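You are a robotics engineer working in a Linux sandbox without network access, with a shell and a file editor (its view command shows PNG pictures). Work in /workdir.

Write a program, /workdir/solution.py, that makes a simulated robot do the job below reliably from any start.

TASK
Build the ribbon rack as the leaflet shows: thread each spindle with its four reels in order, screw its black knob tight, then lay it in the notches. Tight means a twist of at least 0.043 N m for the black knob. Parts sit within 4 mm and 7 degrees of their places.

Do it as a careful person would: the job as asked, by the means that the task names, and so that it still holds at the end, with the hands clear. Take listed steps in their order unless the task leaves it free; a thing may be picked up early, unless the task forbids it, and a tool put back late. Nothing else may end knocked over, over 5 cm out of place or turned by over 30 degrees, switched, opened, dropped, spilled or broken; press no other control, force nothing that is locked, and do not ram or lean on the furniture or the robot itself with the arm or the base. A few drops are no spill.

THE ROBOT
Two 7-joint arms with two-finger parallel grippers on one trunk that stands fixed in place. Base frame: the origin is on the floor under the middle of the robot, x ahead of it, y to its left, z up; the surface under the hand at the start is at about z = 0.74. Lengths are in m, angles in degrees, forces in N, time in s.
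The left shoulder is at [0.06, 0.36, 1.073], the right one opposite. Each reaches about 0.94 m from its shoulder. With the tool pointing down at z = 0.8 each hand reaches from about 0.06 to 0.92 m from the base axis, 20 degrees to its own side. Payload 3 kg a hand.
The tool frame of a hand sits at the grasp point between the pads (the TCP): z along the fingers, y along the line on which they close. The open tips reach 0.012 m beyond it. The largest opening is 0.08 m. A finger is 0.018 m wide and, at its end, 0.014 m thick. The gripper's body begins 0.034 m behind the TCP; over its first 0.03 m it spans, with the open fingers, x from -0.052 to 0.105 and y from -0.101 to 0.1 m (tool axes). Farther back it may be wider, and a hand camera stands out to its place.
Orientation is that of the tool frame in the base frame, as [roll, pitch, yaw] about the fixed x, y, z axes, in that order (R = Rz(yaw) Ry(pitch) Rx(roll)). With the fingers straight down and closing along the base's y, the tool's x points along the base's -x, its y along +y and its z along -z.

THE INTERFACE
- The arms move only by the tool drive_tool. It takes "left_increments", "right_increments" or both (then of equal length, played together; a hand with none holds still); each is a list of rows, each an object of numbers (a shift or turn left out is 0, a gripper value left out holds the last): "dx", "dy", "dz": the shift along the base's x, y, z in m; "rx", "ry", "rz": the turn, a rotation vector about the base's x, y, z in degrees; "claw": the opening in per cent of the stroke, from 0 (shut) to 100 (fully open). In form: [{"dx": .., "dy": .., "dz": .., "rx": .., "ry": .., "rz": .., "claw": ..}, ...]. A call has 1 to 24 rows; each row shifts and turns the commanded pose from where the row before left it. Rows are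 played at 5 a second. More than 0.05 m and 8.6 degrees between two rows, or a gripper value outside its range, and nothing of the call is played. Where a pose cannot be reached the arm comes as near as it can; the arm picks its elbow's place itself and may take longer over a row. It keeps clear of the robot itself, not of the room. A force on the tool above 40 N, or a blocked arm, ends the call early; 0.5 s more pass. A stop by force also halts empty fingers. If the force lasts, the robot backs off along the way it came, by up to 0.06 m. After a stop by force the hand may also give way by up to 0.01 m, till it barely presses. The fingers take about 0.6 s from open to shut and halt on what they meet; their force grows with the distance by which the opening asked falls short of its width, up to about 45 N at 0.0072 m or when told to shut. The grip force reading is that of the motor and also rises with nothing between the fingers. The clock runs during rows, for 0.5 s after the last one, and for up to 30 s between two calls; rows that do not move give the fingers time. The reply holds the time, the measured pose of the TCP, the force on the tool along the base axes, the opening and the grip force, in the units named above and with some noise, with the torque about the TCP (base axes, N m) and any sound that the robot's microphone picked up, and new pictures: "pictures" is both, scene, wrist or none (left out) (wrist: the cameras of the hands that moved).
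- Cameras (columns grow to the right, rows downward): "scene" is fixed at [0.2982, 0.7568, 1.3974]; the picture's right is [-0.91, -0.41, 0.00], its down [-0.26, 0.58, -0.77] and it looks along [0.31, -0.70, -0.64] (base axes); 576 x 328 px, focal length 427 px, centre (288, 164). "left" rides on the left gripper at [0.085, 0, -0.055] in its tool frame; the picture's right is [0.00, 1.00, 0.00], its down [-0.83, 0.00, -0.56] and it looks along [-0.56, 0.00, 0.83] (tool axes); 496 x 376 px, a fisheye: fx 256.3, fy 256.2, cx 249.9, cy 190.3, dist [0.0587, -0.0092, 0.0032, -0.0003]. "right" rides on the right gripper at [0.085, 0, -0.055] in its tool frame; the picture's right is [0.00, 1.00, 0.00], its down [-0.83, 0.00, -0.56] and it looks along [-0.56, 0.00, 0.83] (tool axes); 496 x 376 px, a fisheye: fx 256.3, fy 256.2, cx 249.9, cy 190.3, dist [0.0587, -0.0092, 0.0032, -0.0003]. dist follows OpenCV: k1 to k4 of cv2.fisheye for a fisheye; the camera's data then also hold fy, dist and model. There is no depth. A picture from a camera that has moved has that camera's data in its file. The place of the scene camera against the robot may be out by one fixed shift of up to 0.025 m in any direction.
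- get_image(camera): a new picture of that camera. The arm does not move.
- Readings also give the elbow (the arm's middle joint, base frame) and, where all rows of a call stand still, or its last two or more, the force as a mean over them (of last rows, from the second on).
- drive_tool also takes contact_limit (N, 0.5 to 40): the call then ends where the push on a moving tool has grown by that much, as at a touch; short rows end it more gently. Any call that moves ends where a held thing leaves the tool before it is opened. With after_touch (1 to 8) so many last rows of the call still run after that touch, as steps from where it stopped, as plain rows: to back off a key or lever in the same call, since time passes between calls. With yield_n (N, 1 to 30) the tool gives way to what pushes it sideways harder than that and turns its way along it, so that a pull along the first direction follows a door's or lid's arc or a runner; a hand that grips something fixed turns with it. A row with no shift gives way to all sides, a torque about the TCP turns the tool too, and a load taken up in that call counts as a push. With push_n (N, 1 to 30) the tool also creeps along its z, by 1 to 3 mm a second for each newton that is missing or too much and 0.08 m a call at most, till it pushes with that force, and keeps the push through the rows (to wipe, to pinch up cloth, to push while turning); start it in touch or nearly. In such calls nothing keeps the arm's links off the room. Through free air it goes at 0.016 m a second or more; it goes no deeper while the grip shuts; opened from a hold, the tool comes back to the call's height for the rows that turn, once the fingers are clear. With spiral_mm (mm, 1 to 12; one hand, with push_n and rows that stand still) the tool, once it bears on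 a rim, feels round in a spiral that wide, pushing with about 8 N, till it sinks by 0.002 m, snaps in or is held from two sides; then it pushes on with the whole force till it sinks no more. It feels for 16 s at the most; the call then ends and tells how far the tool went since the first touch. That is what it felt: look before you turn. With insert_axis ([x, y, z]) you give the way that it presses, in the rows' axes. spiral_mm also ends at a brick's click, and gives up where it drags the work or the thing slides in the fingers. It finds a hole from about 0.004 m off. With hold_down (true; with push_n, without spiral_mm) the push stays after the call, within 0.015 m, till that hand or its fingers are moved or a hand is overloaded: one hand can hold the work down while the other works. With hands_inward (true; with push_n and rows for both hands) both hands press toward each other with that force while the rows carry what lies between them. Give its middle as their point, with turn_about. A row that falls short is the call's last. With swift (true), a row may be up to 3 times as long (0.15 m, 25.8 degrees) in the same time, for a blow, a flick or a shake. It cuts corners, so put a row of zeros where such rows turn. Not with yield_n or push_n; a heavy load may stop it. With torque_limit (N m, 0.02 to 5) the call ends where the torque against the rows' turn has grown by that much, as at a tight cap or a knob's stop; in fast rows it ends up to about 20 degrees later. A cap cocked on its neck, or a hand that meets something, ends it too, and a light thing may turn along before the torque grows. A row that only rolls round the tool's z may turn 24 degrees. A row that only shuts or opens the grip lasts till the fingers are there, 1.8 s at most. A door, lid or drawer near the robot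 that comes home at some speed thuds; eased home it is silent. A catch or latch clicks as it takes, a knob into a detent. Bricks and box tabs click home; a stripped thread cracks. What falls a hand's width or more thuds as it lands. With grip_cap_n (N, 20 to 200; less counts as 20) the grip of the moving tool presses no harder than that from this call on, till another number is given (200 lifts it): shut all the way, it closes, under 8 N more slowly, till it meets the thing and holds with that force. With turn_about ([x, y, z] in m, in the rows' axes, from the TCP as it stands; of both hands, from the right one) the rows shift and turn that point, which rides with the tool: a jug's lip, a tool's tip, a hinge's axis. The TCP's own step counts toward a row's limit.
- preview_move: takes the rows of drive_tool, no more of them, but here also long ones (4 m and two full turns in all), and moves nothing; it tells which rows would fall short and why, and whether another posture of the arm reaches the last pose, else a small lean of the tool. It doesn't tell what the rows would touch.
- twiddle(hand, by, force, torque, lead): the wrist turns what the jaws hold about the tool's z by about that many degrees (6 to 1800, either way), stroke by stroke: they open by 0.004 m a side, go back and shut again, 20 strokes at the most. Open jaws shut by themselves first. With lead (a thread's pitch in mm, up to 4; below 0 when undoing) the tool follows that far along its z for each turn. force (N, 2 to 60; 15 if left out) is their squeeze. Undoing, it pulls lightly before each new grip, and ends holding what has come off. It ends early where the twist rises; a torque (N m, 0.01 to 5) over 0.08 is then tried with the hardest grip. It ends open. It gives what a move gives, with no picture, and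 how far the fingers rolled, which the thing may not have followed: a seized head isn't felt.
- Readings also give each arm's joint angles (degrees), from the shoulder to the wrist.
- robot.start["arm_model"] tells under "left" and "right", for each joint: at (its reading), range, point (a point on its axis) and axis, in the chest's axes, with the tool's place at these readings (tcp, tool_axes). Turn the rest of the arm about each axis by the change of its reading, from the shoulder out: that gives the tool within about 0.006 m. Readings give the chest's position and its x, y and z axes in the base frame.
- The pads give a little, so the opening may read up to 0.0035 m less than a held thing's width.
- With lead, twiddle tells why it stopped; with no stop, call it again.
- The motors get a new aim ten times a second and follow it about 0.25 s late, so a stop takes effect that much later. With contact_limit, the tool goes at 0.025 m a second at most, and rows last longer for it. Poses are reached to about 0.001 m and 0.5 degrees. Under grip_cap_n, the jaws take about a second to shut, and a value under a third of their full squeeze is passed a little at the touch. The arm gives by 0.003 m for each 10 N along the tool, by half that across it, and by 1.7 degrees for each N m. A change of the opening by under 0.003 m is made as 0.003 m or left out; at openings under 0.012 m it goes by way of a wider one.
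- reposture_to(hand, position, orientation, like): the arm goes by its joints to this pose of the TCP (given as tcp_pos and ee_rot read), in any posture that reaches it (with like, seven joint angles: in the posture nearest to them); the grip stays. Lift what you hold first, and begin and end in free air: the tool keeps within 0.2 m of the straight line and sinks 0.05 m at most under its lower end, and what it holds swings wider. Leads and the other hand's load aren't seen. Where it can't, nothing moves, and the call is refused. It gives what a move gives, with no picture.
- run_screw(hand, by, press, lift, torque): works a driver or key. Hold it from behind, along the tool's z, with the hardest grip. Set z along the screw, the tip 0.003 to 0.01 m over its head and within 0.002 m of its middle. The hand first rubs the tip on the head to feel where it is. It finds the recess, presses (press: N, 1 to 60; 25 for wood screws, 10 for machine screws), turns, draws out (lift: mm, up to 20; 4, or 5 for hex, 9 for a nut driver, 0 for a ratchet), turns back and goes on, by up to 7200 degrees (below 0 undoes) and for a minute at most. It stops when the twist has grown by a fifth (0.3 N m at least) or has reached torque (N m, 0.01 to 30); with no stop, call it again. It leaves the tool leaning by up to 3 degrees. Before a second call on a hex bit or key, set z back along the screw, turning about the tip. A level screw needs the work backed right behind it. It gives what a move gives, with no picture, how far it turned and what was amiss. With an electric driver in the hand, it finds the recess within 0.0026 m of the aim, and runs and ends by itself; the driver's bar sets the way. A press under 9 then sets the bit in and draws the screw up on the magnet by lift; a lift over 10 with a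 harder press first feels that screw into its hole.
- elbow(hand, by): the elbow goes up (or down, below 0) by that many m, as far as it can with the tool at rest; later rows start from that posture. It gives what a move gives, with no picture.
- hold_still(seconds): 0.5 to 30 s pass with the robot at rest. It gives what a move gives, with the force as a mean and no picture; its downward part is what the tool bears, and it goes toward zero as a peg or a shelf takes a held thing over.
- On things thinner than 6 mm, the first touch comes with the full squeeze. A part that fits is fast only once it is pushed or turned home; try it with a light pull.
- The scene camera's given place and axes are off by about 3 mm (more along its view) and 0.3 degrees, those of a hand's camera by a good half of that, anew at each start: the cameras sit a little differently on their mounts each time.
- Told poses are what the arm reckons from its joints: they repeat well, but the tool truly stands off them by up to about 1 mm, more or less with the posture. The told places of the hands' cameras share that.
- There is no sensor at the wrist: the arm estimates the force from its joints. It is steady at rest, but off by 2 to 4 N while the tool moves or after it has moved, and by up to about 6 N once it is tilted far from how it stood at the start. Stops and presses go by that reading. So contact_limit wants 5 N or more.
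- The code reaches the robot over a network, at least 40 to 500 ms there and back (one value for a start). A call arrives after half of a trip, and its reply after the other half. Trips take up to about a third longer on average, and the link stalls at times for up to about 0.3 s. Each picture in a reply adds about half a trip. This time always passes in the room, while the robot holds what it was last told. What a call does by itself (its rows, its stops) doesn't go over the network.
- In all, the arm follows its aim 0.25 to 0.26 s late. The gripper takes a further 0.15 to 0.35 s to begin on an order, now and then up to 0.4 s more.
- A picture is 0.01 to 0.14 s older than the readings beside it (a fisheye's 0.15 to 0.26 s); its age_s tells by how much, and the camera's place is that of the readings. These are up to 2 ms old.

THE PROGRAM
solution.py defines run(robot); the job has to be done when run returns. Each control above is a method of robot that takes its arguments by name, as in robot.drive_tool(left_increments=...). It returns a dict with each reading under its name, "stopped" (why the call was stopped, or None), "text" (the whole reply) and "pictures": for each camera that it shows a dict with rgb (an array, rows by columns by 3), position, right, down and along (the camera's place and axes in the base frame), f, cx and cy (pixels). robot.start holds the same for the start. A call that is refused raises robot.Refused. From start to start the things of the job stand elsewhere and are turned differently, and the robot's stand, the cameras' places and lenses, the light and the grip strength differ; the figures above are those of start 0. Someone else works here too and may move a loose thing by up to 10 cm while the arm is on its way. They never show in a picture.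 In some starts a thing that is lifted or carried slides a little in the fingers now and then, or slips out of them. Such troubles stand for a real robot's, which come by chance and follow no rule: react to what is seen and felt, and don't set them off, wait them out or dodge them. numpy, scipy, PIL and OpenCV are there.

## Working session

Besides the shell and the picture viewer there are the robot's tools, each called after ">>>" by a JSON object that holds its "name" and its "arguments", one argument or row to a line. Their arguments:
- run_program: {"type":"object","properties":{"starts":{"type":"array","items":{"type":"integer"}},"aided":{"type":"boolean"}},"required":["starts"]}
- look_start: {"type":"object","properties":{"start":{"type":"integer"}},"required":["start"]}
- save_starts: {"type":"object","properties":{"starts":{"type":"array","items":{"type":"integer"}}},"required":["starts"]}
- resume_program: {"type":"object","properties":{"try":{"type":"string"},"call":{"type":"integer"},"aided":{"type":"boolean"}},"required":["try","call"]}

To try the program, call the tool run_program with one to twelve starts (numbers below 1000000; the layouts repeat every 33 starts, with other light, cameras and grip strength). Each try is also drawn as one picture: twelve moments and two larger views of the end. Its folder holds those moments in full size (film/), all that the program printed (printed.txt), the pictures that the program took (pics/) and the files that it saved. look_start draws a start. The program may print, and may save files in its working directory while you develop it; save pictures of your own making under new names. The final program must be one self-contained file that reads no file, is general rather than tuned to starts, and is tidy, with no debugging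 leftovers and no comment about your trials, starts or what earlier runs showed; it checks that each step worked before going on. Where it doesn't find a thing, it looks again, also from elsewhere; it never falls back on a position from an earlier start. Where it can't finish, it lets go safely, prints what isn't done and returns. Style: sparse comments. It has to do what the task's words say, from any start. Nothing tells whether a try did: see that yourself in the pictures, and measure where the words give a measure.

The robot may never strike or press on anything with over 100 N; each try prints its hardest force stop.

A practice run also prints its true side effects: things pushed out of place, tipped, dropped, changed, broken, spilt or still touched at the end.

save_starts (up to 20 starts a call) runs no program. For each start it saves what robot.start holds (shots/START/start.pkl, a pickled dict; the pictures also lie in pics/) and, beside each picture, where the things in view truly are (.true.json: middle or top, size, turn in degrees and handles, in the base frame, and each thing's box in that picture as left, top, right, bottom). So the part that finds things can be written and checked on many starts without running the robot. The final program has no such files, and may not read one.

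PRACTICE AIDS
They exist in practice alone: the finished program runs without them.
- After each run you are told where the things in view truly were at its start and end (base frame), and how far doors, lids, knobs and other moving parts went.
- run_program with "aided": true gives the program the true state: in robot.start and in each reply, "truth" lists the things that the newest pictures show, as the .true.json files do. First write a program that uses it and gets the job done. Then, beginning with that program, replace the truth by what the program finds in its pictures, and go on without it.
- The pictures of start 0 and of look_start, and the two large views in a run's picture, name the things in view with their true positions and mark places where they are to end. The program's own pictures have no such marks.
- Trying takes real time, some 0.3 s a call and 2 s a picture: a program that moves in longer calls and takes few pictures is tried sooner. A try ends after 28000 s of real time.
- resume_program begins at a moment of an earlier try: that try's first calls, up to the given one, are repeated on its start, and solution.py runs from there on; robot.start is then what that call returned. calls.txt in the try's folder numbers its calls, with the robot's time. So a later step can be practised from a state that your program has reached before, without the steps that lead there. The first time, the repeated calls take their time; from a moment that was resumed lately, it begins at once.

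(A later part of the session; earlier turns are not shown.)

```bash
cd /workdir && wc -l src/*.py && cat src/h_job.py
```

```text
  122 src/a_geometry.py
   65 src/b_parts.py
  180 src/c_vision.py
   92 src/d_search.py
  159 src/e_arm.py
  165 src/f_plan.py
  322 src/g_handling.py
  273 src/h_job.py
 1378 total


# ---------------------------------------------------------------- the job

SLOTS = [pose((side * SLOT, 0, BASE_TOP - TAB)) for side in (-1, 1)]
NOTCHES = [pose((-MIDDLE, side * NOTCH, AXLE), rot(Y * 90)) for side in (-1, 1)]
STROKE = 142  # degrees each way from the middle of the wrist's range
PITCH, THREAD = .001, 1850  # m a turn; degrees from the tip to tight
PRESS = .006  # aiming this far into the knob presses with about 10 N, at which the table holds about 0.1 N m


class Job(Handling):
    def __init__(self, robot):
        super().__init__(robot)
        self.mounts = []  # (thing, target, seat, method) in the leaflet's order

    @property
    def left_to_do(self):
        return [m for m in self.mounts if m[0] not in m[1].parts]

    def build(self):
        """Works through the mounts, looking everything over after any trouble; tells whether the rack is done."""
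        troubles, shaken = collections.Counter(), False
        while max(troubles.values(), default=0) < 7:
            try:
                if shaken:
                    self.draw_back()
                    if self.mounts:
                        self.look_over(self.survey())
                shaken = False
                if not self.mounts:
                    self.take_stock()
                    self.arrange()
                elif self.left_to_do:
                    thing, target, seat, method = self.left_to_do[0]
                    if thing.lost or target.lost:
                        raise Trouble(f'the {(thing if thing.lost else target).name} is not to be found')
                    if not self.confirm(thing, target, seat, [method(thing, target, seat)]):
                        raise Trouble(f'the {thing.name} is not in its place')
                else:
                    self.inspect()
                    return True
            except Trouble as trouble:
                print(f'Trouble: {trouble}.')
                troubles[len(self.left_to_do)] += 1
                shaken = True
        return False

    # ---- knowing where things are

    def take_stock(self):
        self.things = []
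        views = self.survey()
        votes = Votes(views)
        self.things = [Thing(kind, pose(UP * TABLE)) for kind in ('base', 'block', 'spindle', 'spindle', *REELS, 'knob', 'knob')]
        block = self.all('block')[0]
        block.parts = {Thing('cheek', pose()): pose((x, 0, .0078)) for x in (-.027, .027)}
        calibrate(views, [(t.core, T, []) for t in self.all(*REELS) for _, T in votes.peaks(*t.body, [0], 1)])
        for thing in self.things:
            thing.lost = True
        for thing in self.things:
            self.search(thing, views, votes, [0], False)
        if any(t.lost for t in self.things):
            raise Trouble('not found: ' + ', '.join(t.name for t in self.things if t.lost))
        calibrate(views, [(*t.body, self.around(t)) for t in self.all(*REELS)])
        for thing in self.things:
            self.see(thing, views)
        for cheek in list(block.parts):
            self.detach(cheek, block, False)
        self.things.append(Thing('leaflet', votes.leaflet()))

    def arrange(self):
        """Settles which of the like parts goes where, the easiest first."""
        base, cheeks = self.all('base')[0], self.all('cheek')
        costs = {(cheek, i): min(self.plan(cheek, base.T @ SLOTS[i], base)[0], 99) for cheek in cheeks for i in (0, 1)}
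        pairs = min((list(zip(cheeks, order)) for order in ((0, 1), (1, 0))), key=lambda both: sum(map(costs.get, both)))
        self.mounts = [(cheek, base, SLOTS[i], self.put_cheek) for cheek, i in sorted(pairs, key=costs.get)]
        spindles = sorted(self.all('spindle'), key=lambda t: abs(t.T[1, 3]))
        knobs = sorted(self.all('knob'), key=lambda t: self.plan(t, None)[0])
        for place, spindle, tints, knob, notches in zip(('front', 'back'), spindles, ORDER, knobs, NOTCHES):
            spindle.name, knob.name = f'{place} spindle', f'{place} knob'
            self.mounts += [(self.all(tint)[0], spindle, pose(UP * (COLLAR + i * REEL)), self.put_reel) for i, tint in enumerate(tints)]
            self.mounts += [(knob, spindle, pose(UP * (TIP - PITCH)), self.put_knob), (spindle, base, notches, self.put_spindle)]

    def detach(self, part, target, lost):
        part.T, part.lost = target.T @ target.parts.pop(part), lost
        self.things.append(part)

    def seated(self, thing, target, seat, views):
        """Whether the pictures show a thing on its seat."""
        others = [(target.core, target.T)] + [(t.pieces, target.T @ T) for t, T in target.parts.items() if t is not thing]
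        last, thing.T = thing.T, target.T @ seat
        T, quality, _ = fit(*thing.body, views, (.002, .002, .001, .5, .5, .5), others=others + self.around(target, thing))
        thing.T = last
        return quality > .4 and apart(T, target.T @ seat) < .004

    def confirm(self, thing, target, seat, views):
        """A thing that is seen on its seat counts as a part of its target from then on."""
        if target.lost or not self.seated(thing, target, seat, views):
            return False
        thing.T, target.parts[thing] = target.T @ seat, seat
        self.things.remove(thing)
        return True

    def draw_back(self):
        for arm in self.arms:
            if not arm.load and arm.miss(arm.home) > .02:
                arm.jaws(min(arm.width + .012, .08))
                arm.move(arm.tool @ pose(-UP * .06), within=.03, step=.02)
                self.park(arm)

    def look_over(self, views):
        """Finds anew whatever is not where it was."""
        votes, base = Votes(views), self.all('base')[0]
        resting = [t for t in self.things if t.kind != 'leaflet' and not self.holder(t)]
        for thing in resting:
            thing.lost = thing.lost or not self.see(thing, views)
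        for target in [t for t in resting if t.lost and (t is base or t.parts)]:
            self.search(target, views, votes, target.tilts if BY_KNOB in target.grips else [0])
        if not any(arm.load for arm in self.arms):
            for target in resting:
                for part, seat in list(target.parts.items()):
                    if not target.lost and not self.seated(part, target, seat, views) if target is base else target.lost and BY_KNOB not in target.grips:
                        self.detach(part, target, True)
        for thing, target, seat, _ in self.left_to_do[:1]:
            if not self.holder(thing):
                self.confirm(thing, target, seat, views)
        for thing in self.things:
            if thing.lost:
                self.search(thing, views, votes, thing.tilts)

    def inspect(self):
        base, views = self.all('base')[0], []
        arm = min(self.arms, key=lambda arm: norm(base.T[:3, 3] - arm.shoulder))
        for turn in (-70, 0, 70):
            yaw = bearing(base.T[:3, 3] - arm.shoulder) - 40 * arm.side + turn
            self.travel(arm, pose(base.T[:3, 3] + UP * .2 - unit((base.T[:3, 3] - arm.shoulder) * FLAT) * .07, attitude(yaw)), .08)
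            views.append(arm.look())
        if not self.see(base, views) or not all(self.seated(part, base, seat, views) for part, seat in base.parts.items()):
            raise Trouble('the rack does not look right')

    # ---- the steps; each gives a view of its result

    def put_cheek(self, cheek, base, seat):
        arm = self.fetch(cheek, base.T @ seat, base)
        self.lower(arm, self.reach(arm, base.T @ seat, base), base, TAB + .005)
        return self.let_go(arm, cheek)

    def put_reel(self, reel, spindle, seat):
        if not spindle.parts:
            self.shift(spindle, True)
        release = max(seat[2, 3] + .003, TIP - .045)  # the tip stays clear of the palm
        arm = self.fetch(reel, raised(spindle.T, release), spindle)
        self.lower(arm, self.reach(arm, raised(spindle.T, release), spindle), spindle, TIP + .006 - release, 0)
        self.see(spindle, [arm.look()])
        return self.let_go(arm, reel)

    def put_knob(self, knob, spindle, seat):
        if self.holder(knob) and self.holder(knob).grasp[2, 2] > -.99:
            self.shift(knob, True)
        arm = self.fetch(knob, raised(spindle.T, TIP), spindle, [grip for grip in knob.grips if grip.T[2, 2] < -.99])
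        for aside in (0, .001, -.001):
            start = self.wound(arm, raised(spindle.T, TIP) @ inv(arm.grasp)) @ arm.grasp
            yaw, seen = bearing(start[:3, 0]), []
            for turn in (180, 0):  # from opposite sides the camera's errors cancel
                self.hover(arm, pose(apply(spindle.T, UP * (TIP + .04)), rot(UP * (yaw + turn))), spindle)
                seen.append(spindle.T[:3, 3])
            spindle.T = pose(np.mean(seen, 0))
            if self.descend(arm, pose(apply(spindle.T, UP * TIP + arm.tool[:3, 0] * aside), rot(UP * yaw)), .006):
                arm.load = None
                self.stroke(arm, PRESS - .002)
                if not self.stays(arm, spindle):
                    return self.let_go(arm, knob)
                arm.load = knob
        raise Trouble(f'the {knob.name} does not take the thread')

    def stays(self, arm, spindle):
        """A light pull on the knob: tells whether the spindle stays behind."""
        self.expect(spindle, arm.look())
        down = arm.tool
        arm.move(raised(down, .007))
        T, quality, _ = fit(*spindle.body, [arm.look()], (.003, .003, 0, 0, 0, 0), others=self.around(spindle))
        arm.feel(down)
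        return quality > .4 and apart(T, spindle.T) < .002

    def put_spindle(self, spindle, base, seat):
        if BY_KNOB not in spindle.grips:
            self.tighten(spindle)
            spindle.grips, spindle.tilts = [BY_KNOB] + BY_REEL, [0, 90]
        arm = self.fetch(spindle, base.T @ seat, base)
        goal, short = self.reach(arm, base.T @ seat, base), 0
        for other in [apply(base.T @ T, t.points) for t, T in base.parts.items() if t.kind == 'spindle']:
            short = .006  # the hand stays above the other spindle's reels
            while short < .025 and distance(HAND[2:], raised(goal, short) @ inv(arm.grasp), other) < .003:
                short += .002
        self.lower(arm, raised(goal, short), base, .043 - short, 0 if short else .002)
        return self.let_go(arm, spindle, .054)

    @staticmethod
    def wound(arm, tool):
        """The tool pose turned about its axis to where a clockwise stroke begins."""
        return tool @ pose(R=rot(UP * (arm.posture(tool)[3] * arm.side - STROKE)))

    @staticmethod
    def stroke(arm, depth):
        """Presses the knob down, so that the table holds the spindle, and turns it."""
        start = arm.tool
        arm.drive([row(-UP * depth / 2)] * 2 + [row()])
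        while arm.read('force')[2] < 8:
            if depth > .012:
                raise Trouble('the knob gives way under the press')
            arm.drive([row(-UP * .0015), row()])
            depth += .0015
        shift, turn = (start[:3, 3] - arm.tool[:3, 3]) * FLAT, rotvec(start[:3, :3] @ arm.tool[:3, :3].T) * FLAT
        rows = [row(-UP * PITCH * 15 / 360, -UP * 15)] * round(2 * STROKE / 15)
        stopped = arm.drive([row(shift, turn), row()] + rows + [row()])
        if stopped:
            raise Trouble(f'the {arm.name} arm stopped: {stopped}')
        arm.drive([row(UP * depth - shift, -turn), row()])

    def knob_height(self, spindle, view):
        """Measures the spindle and how far its knob still stands off the shoulder."""
        knob = next(t for t in spindle.parts if t.kind == 'knob')
        self.expect(spindle, view)
        reels = [p for p in spindle.pieces if p.tint != 'black']
        T, quality, _ = fit(knob.core, spindle.T @ spindle.parts[knob], [view], (.0002, .0002, .003, 0, 0, 0), others=[(reels, spindle.T)])
        if quality < .4:
            self.detach(knob, spindle, True)
            raise Trouble(f'the {knob.name} is not on its spindle')
        height = T[2, 3] - spindle.T[2, 3]
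        spindle.parts[knob] = pose(UP * np.clip(height, SHOULDER, TIP))
        return height - SHOULDER

    def tighten(self, spindle):
        """Turns for more than the thread's length, and until the knob sinks no more: the spindle then slips like a clutch."""
        grip, heights = BY_KNOB, []
        arm = min(self.arms, key=lambda arm: arm.strain(self.wound(arm, spindle.T @ grip.T)) + .5 * (arm.miss(arm.home) < .02))
        self.travel(arm, raised(self.wound(arm, spindle.T @ grip.T), .04), grip.opening)
        for strokes in range(16):
            heights.append(self.knob_height(spindle, arm.look()))
            if strokes * 2 * STROKE > THREAD and heights[-1] < .0015 and heights[-3] - heights[-1] < .0006:
                spindle.parts[next(t for t in spindle.parts if t.kind == 'knob')] = pose(UP * SHOULDER)
                return
            self.close_on(arm, spindle, Grip(grip.girth, inv(spindle.T) @ self.wound(arm, spindle.T @ grip.T)))
            self.stroke(arm, PRESS)
            arm.jaws(grip.opening)
            arm.move(self.wound(arm, arm.tool))
        raise Trouble(f'the knob of the {spindle.name} does not run down')

    def finish(self):
        """Puts down what is still held and takes the hands clear."""
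        for arm in self.arms:
            with contextlib.suppress(Trouble):
                if arm.load:
                    self.shift(arm.load, False)
        for arm in self.arms:
            with contextlib.suppress(Trouble):
                if arm.load:
                    arm.feel(raised(arm.tool, TABLE + .012 - arm.tool[2, 3]))
                    self.let_go(arm, arm.load)
        with contextlib.suppress(Trouble):
            self.draw_back()


def run(robot):
    job = Job(robot)
    done = job.build()
    job.finish()
    if done:
        print('The rack is built.')
    else:
        missing = [f'the {thing.name} is not on the {target.name}' for thing, target, _, _ in job.left_to_do]
        print('Not done:', '; '.join(missing) or ('the rack failed its last check' if job.mounts else 'the parts were not found'))
```

```bash
cd /workdir && cat src/g_handling.py
```

```text
# ---------------------------------------------------------------- finding, lifting and putting down

# hand poses for looking over the table, for the left arm: x, y, z, yaw, forward lean
SURVEY = ((.55, .42, 1.02, 0, 0), (.72, .40, 1., 0, 0), (.70, .12, 1., 0, 0), (.66, -.06, .96, -80, 0),
          (.62, .04, .97, -170, 22), (.56, -.04, .96, 50, 0), (.55, .14, 1.02, 0, 0))
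FOUND = .5
FALL = .005  # a leaning hand lets go this far above the table


class Handling:
    def __init__(self, robot):
        readings = dict(robot.start)
        self.arms = [Arm(robot, readings, name) for name in ('left', 'right')]
        self.things, self.surveys = [], 0

    def all(self, *kinds):
        return [t for t in self.things if t.kind in kinds]

    def other(self, arm):
        return self.arms[arm is self.arms[0]]

    def holder(self, thing):
        return next((arm for arm in self.arms if arm.load is thing), None)

    def obstacles(self, *but):
        return np.vstack([np.empty((0, 3))] + [t.cloud for t in self.things if t not in but and not self.holder(t)])

    def around(self, thing, but=None):
        others = [t for t in self.things if t not in (thing, but) and t.kind != 'leaflet' and not t.lost and not self.holder(t)]
        return [t.body for t in others if apart(t.T, thing.T) < .3]

    def travel(self, arm, goal, width=None):
        """Up, across as low as is safe, and down."""
        if not self.other(arm).load and goal is not arm.home:
            self.park(self.other(arm))
        start, points = arm.tool, self.obstacles()
        for z in max(start[2, 3], goal[2, 3]) + np.arange(0, .2, .012):
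            first, last = raised(start, z - start[2, 3]), raised(goal, z - goal[2, 3])
            way = np.array([first] + arm.between(first, last, .02))
            if room(arm, way, max(arm.width, width or 0), points, arm.load).min() > .018:
                break
        arm.straighten(raised(first, .03))
        arm.move(*[first] * int(apart(first, arm.tool) > .003), last, width=width)
        if apart(last, goal) > .001:
            arm.move(goal)

    def park(self, arm):
        if arm.miss(arm.home) > .02:
            self.travel(arm, arm.home)

    def see(self, thing, views, enough=FOUND):
        """Corrects a resting thing's pose from pictures; tells whether it was there."""
        slack = .006, .006, 0, 0, 0, 0 if thing.plain else 4
        T, quality, _ = fit(*thing.body, views, slack, others=self.around(thing))
        if quality > enough:
            thing.T = T
        return quality > enough

    def expect(self, thing, view):
        before = thing.T
        if not self.see(thing, [view], .42) or apart(thing.T, before) > .008:
            thing.lost = True
            raise Trouble(f'the {thing.name} is not where it was')

    def survey(self):
        """Pictures of the whole table, from other places each time; a hand with a load looks alone."""
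        views, aside = [], heading(130 * self.surveys) * .025 * bool(self.surveys)
        self.surveys += 1
        for arm in [arm for arm in self.arms if arm.load] or self.arms:
            hang = apply(arm.grasp, arm.load.points)[:, 2].max() if arm.load else 0
            for x, y, z, yaw, lean in SURVEY:
                goal = pose(aside + (x, y * arm.side, max(z, .93 + hang)), attitude(yaw * arm.side, (lean, 0)))
                self.travel(arm, goal, None if arm.load else .08)
                views.append(arm.look())
        return views

    def search(self, thing, views, votes, tilts, askew=True):
        """Looks for a lost thing where the votes suggest it: flat on the table, or else on something or askew."""
        last, best, core = thing.T, (FOUND, None), thing.core[0]
        alike = [apply(t.T, p.centre) for t in self.things if not t.lost for p in t.pieces if p.points.shape == core.points.shape and p.tint == core.tint]
        starts = [last] * askew
        for tilt in tilts:
            thing.T = thing.resting(tilt)
            starts += [T for _, T in votes.peaks(*thing.body, np.arange(0, 1 if thing.plain else 360, 6))]
        for heights, give, handicap in (((0,), 0, 0), ((0, .012, .024), 1, .08)):
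            for T, height in itertools.product(starts, heights):
                thing.T = raised(T, height)
                slack = .006, .006, .005 * give, 6 * give, 6 * give, 0 if thing.plain else 4
                T, quality, _ = fit(*thing.body, views, slack, others=self.around(thing))
                if quality - handicap > best[0] and all(norm(apply(T, core.centre) - p) > .015 for p in alike):
                    best = quality - handicap, T
            if best[0] > .66 or not askew:
                break
        thing.lost = best[1] is None
        thing.T = last if thing.lost else best[1]
        if not thing.plain and len(thing.turns) > 2:
            thing.T = thing.T @ pose(R=rot(UP * bearing(thing.T[2, :3])))

    def plan(self, thing, goal, target=None, without=None, grips=None):
        """The cheapest (cost, arm, grip) that takes a thing from where it is to a goal pose on a target."""
        best, here, there = (np.inf, None, None), self.obstacles(thing, without), self.obstacles(thing, without, target)
        for grip, arm in itertools.product(grips or thing.grips, self.arms):
            options, cost = thing.turns @ grip.T, grip.cost + .3 * (arm.miss(arm.home) < .02)
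            if goal is not None:
                cost += cheapest(arm, goal @ options, grip.opening, there, best[0] - cost)[0]
            if cost < best[0]:
                first, k = cheapest(arm, thing.T @ options, grip.opening, here, best[0] - cost)
                if k is not None:
                    best = cost + first, arm, grip.turned(thing.turns[k])
        return best

    def plan_pass(self, giver, held, thing, goal, target):
        """The cheapest (cost, giver's tool pose, taker's grip) for passing a thing to the hand that can take it to a goal."""
        best, taker, there = (np.inf, None, None), self.other(giver), self.obstacles(thing, target)
        for grip in thing.grips:
            last = grip.cost + cheapest(taker, goal @ thing.turns @ grip.T, grip.opening, there, best[0])[0]
            for option in map(grip.turned, thing.turns if last < best[0] else []):
                cost, T = meeting(giver, held, taker, option)
                if cost + last < best[0]:
                    best = cost + last, T, option
        return best

    def plan_relay(self, thing, goal, target):
        """The cheapest (cost, arm, grip) for lifting a thing that is then passed to the other hand."""
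        best, here = (np.inf, None, None), self.obstacles(thing)
        for grip, arm in itertools.product(thing.grips, self.arms):
            for turns in [thing.turns] if len(thing.turns) > 2 else thing.turns[:, None]:
                cost, k = cheapest(arm, thing.T @ turns @ grip.T, grip.opening, here, best[0] - grip.cost)
                if k is not None:
                    cost += grip.cost + self.plan_pass(arm, grip.turned(turns[k]), thing, goal, target)[0]
                    best = min(best, (cost, arm, grip.turned(turns[k])), key=lambda b: b[0])
        return best

    def reach(self, arm, goal, target):
        """Of the load's poses that look like a goal, the one that the hand reaches best, if any."""
        goals = goal @ arm.load.turns
        k = cheapest(arm, goals @ inv(arm.grasp), arm.grip.opening, self.obstacles(target))[1]
        return None if k is None else goals[k]

    def close_on(self, arm, thing, grip):
        tool = thing.T @ grip.T
        if arm.feel(tool, 10) > .004:
            raise Trouble(f'the fingers met something beside the {thing.name}')
        arm.move(tool, within=.0006)
        arm.jaws(grip.girth + .004, 0)
        if abs(arm.width - grip.girth) > .003:
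            arm.jaws(grip.opening)
            raise Trouble(f'the {thing.name} is not between the fingers')

    def pick(self, arm, thing, grip):
        rise = max(thing.cloud[:, 2].max() + .032 - (thing.T @ grip.T)[2, 3], .035)
        self.travel(arm, raised(thing.T @ grip.T, rise), grip.opening)
        self.expect(thing, arm.look())
        self.close_on(arm, thing, grip)
        self.see(thing, [arm.look()])
        arm.load, arm.grasp, arm.grip = thing, inv(arm.tool) @ thing.T, grip

    def check_grasp(self, arm, view):
        """Measures how the load now sits in the fingers."""
        thing, best, view.held = arm.load, (.33, None), []
        for drop, slide in itertools.product((0, .005, .01, .016), (0, -.003, .003) if thing.parts else (0,)):
            T = raised(thing.T, -drop) @ pose(UP * slide)
            T, quality, _ = fit(thing.pieces, T, [view], (.003, .0005, .004, .3, 2, .5), view.tool, self.around(thing))
            if quality > best[0] + .03:
                best = quality, T
            if best[0] > .8:
                break
        if best[1] is None:
            raise Trouble(f'the {thing.name} has moved in the fingers')
        arm.grasp, thing.T = inv(view.tool) @ best[1], best[1]
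        view.held = [thing.body]

    def hand_over(self, giver, tool, grip):
        thing, taker = giver.load, self.other(giver)
        self.travel(giver, tool)
        self.check_grasp(giver, giver.look())
        ready = thing.T @ grip.T @ pose(-UP * .065)
        self.travel(taker, pose(Y * taker.side * .13) @ ready, grip.opening)
        taker.move(ready)
        view = taker.look()
        T, quality, _ = fit(*thing.body, [view], (.002, .002, .002, 1.5, 1.5, 1.5), thing.T @ grip.T)
        if quality < .4 or giver.width < giver.grip.girth - .004:
            raise Trouble(f'the {thing.name} is not where it was held out')
        thing.T = T
        self.close_on(taker, thing, grip)
        taker.load, taker.grasp, taker.grip = thing, inv(taker.tool) @ thing.T, grip
        giver.load = None
        giver.jaws(giver.grip.opening)
        back = giver.tool @ pose(-UP * .06)
        giver.move(back, pose(Y * giver.side * .1) @ back)
        self.park(giver)

    def lift(self, thing, goal, target=None, grips=None):
        """Gets a thing into a hand that can take it to a goal; gives that arm, if there is one."""
        for arm in self.arms:
            if arm.load and arm.load is not thing:
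                self.shift(arm.load, False)
        arm, long = self.holder(thing), thing.kind in ('cheek', 'spindle')
        if not arm:
            _, arm, grip = self.plan(thing, goal, target, grips=grips)
            if not arm and long:
                _, arm, grip = self.plan_relay(thing, goal, target)
            if not arm:
                return None
            self.pick(arm, thing, grip)
        if self.reach(arm, goal, target) is not None:
            return arm
        if long:
            _, tool, grip = self.plan_pass(arm, Grip(arm.grip.girth, inv(arm.grasp)), thing, goal, target)
            if grip:
                self.hand_over(arm, tool, grip)
                return self.other(arm)

    def hover(self, arm, over, target):
        """Carries the load to a pose over its target and measures both there."""
        self.travel(arm, over @ inv(arm.grasp))
        view = arm.look()
        self.check_grasp(arm, view)
        if target:
            self.expect(target, view)

    @staticmethod
    def descend(arm, goal, clear, beyond=.002):
        """Lowers the load gently from a clear height; if it does not get down, lifts it again."""
        tool = goal @ inv(arm.grasp)
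        arm.move(raised(tool, clear), within=.0004, step=.02)
        arm.feel(raised(tool, -beyond))
        down = arm.tool[2, 3] - tool[2, 3] < .003
        if not down:
            arm.move(raised(tool, clear + .01), step=.02)
        return down

    def lower(self, arm, goal, target, clear, beyond=.002):
        frame = target or Thing('block', pose())
        seat = inv(frame.T) @ goal
        for aside in (0, .0012, -.0012):
            self.hover(arm, raised(frame.T @ seat, clear + .035), target)
            if self.descend(arm, frame.T @ pose(X * aside) @ seat, clear, beyond):
                return
        raise Trouble(f'the {arm.load.name} catches on its way down')

    @staticmethod
    def let_go(arm, thing, opening=None):
        """Opens and draws back; gives a view of what was left."""
        arm.load = None
        arm.jaws(opening or arm.grip.opening)
        back = arm.tool @ pose(-UP * .02)
        arm.move(back, raised(back, max(thing.cloud[:, 2].max() + .045 - back[2, 3], .02)), step=.02)
        return arm.look()

    def spots(self, thing, shared, away=None, wide=0):
        """Free places on the table, the best first; shared: both hands reach them."""
        stays = thing.upright and not self.holder(thing)
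        grid = np.stack(np.meshgrid(np.arange(.52, .84, .01), np.arange(-.5, .55, .01), 0), -1).reshape(-1, 3)
        grid = np.vstack([grid, thing.T[:3, 3] * FLAT])
        reach = np.array([norm((grid - arm.shoulder) * FLAT, axis=1) for arm in self.arms])
        reach = reach.max(0) if shared else reach.min(0)
        cost = np.where(reach < .775, (np.maximum(.62 - grid[:, 0], 0) / .06) ** 2 + np.maximum(reach - .75, 0) * 20, np.inf)
        for other in self.things:
            if other is not thing:
                cloud = other.cloud
                gap = cKDTree(cloud * FLAT).query(grid)[0]
                wanted = .15 if other is away else .1 if cloud[:, 2].max() > TABLE + .05 else .07 if other.grips else .04
                cost += np.where(gap > .035, (np.maximum(max(wanted, wide) - gap, 0) / .025) ** 2, np.inf)
        cost += norm(grid - thing.T[:3, 3] * FLAT, axis=1)
        cost[-1] -= 1.5 * stays
        found = []
        for k in np.argsort(cost):
            if np.isfinite(cost[k]) and len(found) < 6 and all(norm(grid[k] - spot) > .04 for spot in found):
                found.append(grid[k])
        return found

    def set_down(self, thing, goal, fall=0):
        """Takes a thing to a pose on the table, or just above it; tells whether there was a way."""
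        arm = self.lift(thing, raised(goal, fall))
        if arm:
            self.lower(arm, self.reach(arm, raised(goal, fall), None), None, .008, 0 if fall else .002)
            view = self.let_go(arm, thing)
            thing.T = goal
            self.expect(thing, view)
        return bool(arm)

    def shift(self, thing, shared, away=None):
        """Stands a thing on a free place, unless it is on one."""
        for spot in self.spots(thing, shared, away):
            goal = pose(spot + UP * TABLE)
            if thing.upright and not self.holder(thing) and apart(goal, thing.T) < .004 or self.set_down(thing, goal):
                return
        raise Trouble(f'no way to move the {thing.name} to a free place')

    def tip_up(self, thing):
        """Tips a reel or knob upright with a leaning hand, or takes it a step toward that; tells whether there was a way."""
        spots, trial = self.spots(thing, False, wide=.15), copy.copy(thing)
        if any(self.set_down(thing, pose(spot + UP * TABLE), FALL) for spot in spots):
            return True
        for spot, turn, arm in itertools.product(spots, (0, 40, -40), self.arms):
            trial.T = pose(spot, rot(UP * (bearing(arm.shoulder - spot) + turn))) @ thing.resting(90)
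            if self.plan(trial, pose(spot + UP * (TABLE + FALL)), without=thing)[1]:
                if any(self.set_down(thing, trial.T, fall) for fall in (0, FALL, .012)):
                    return True
        return any(self.set_down(thing, pose(spot) @ thing.resting(180)) for spot in spots)

    def fetch(self, thing, goal, target, grips=None):
        """Lifts a thing for a goal, if need be after standing it up, clearing the way or bringing it nearer."""
        for _ in range(7):
            if thing.upright or thing.kind in ('cheek', 'spindle'):
                arm = self.lift(thing, goal, target, grips)
                if arm:
                    return arm
            elif self.tip_up(thing):
                continue
            near = sorted((t for t in self.all('spindle', 'knob', *REELS) if not t.parts and t not in (thing, target)),
                          key=lambda t: min(apart(t.T, thing.T), apart(t.T, goal)) - .08 * (t.kind == 'spindle'))[:4]
            blocker = next((t for aim in (goal, None) if not self.holder(thing) and not self.plan(thing, aim, target)[1]
                            for t in near if self.plan(thing, aim, target, t)[1]), None)
            if blocker:
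                self.shift(blocker, False, thing)
            else:
                self.shift(thing, True)
        raise Trouble(f'no way to lift the {thing.name}')
```

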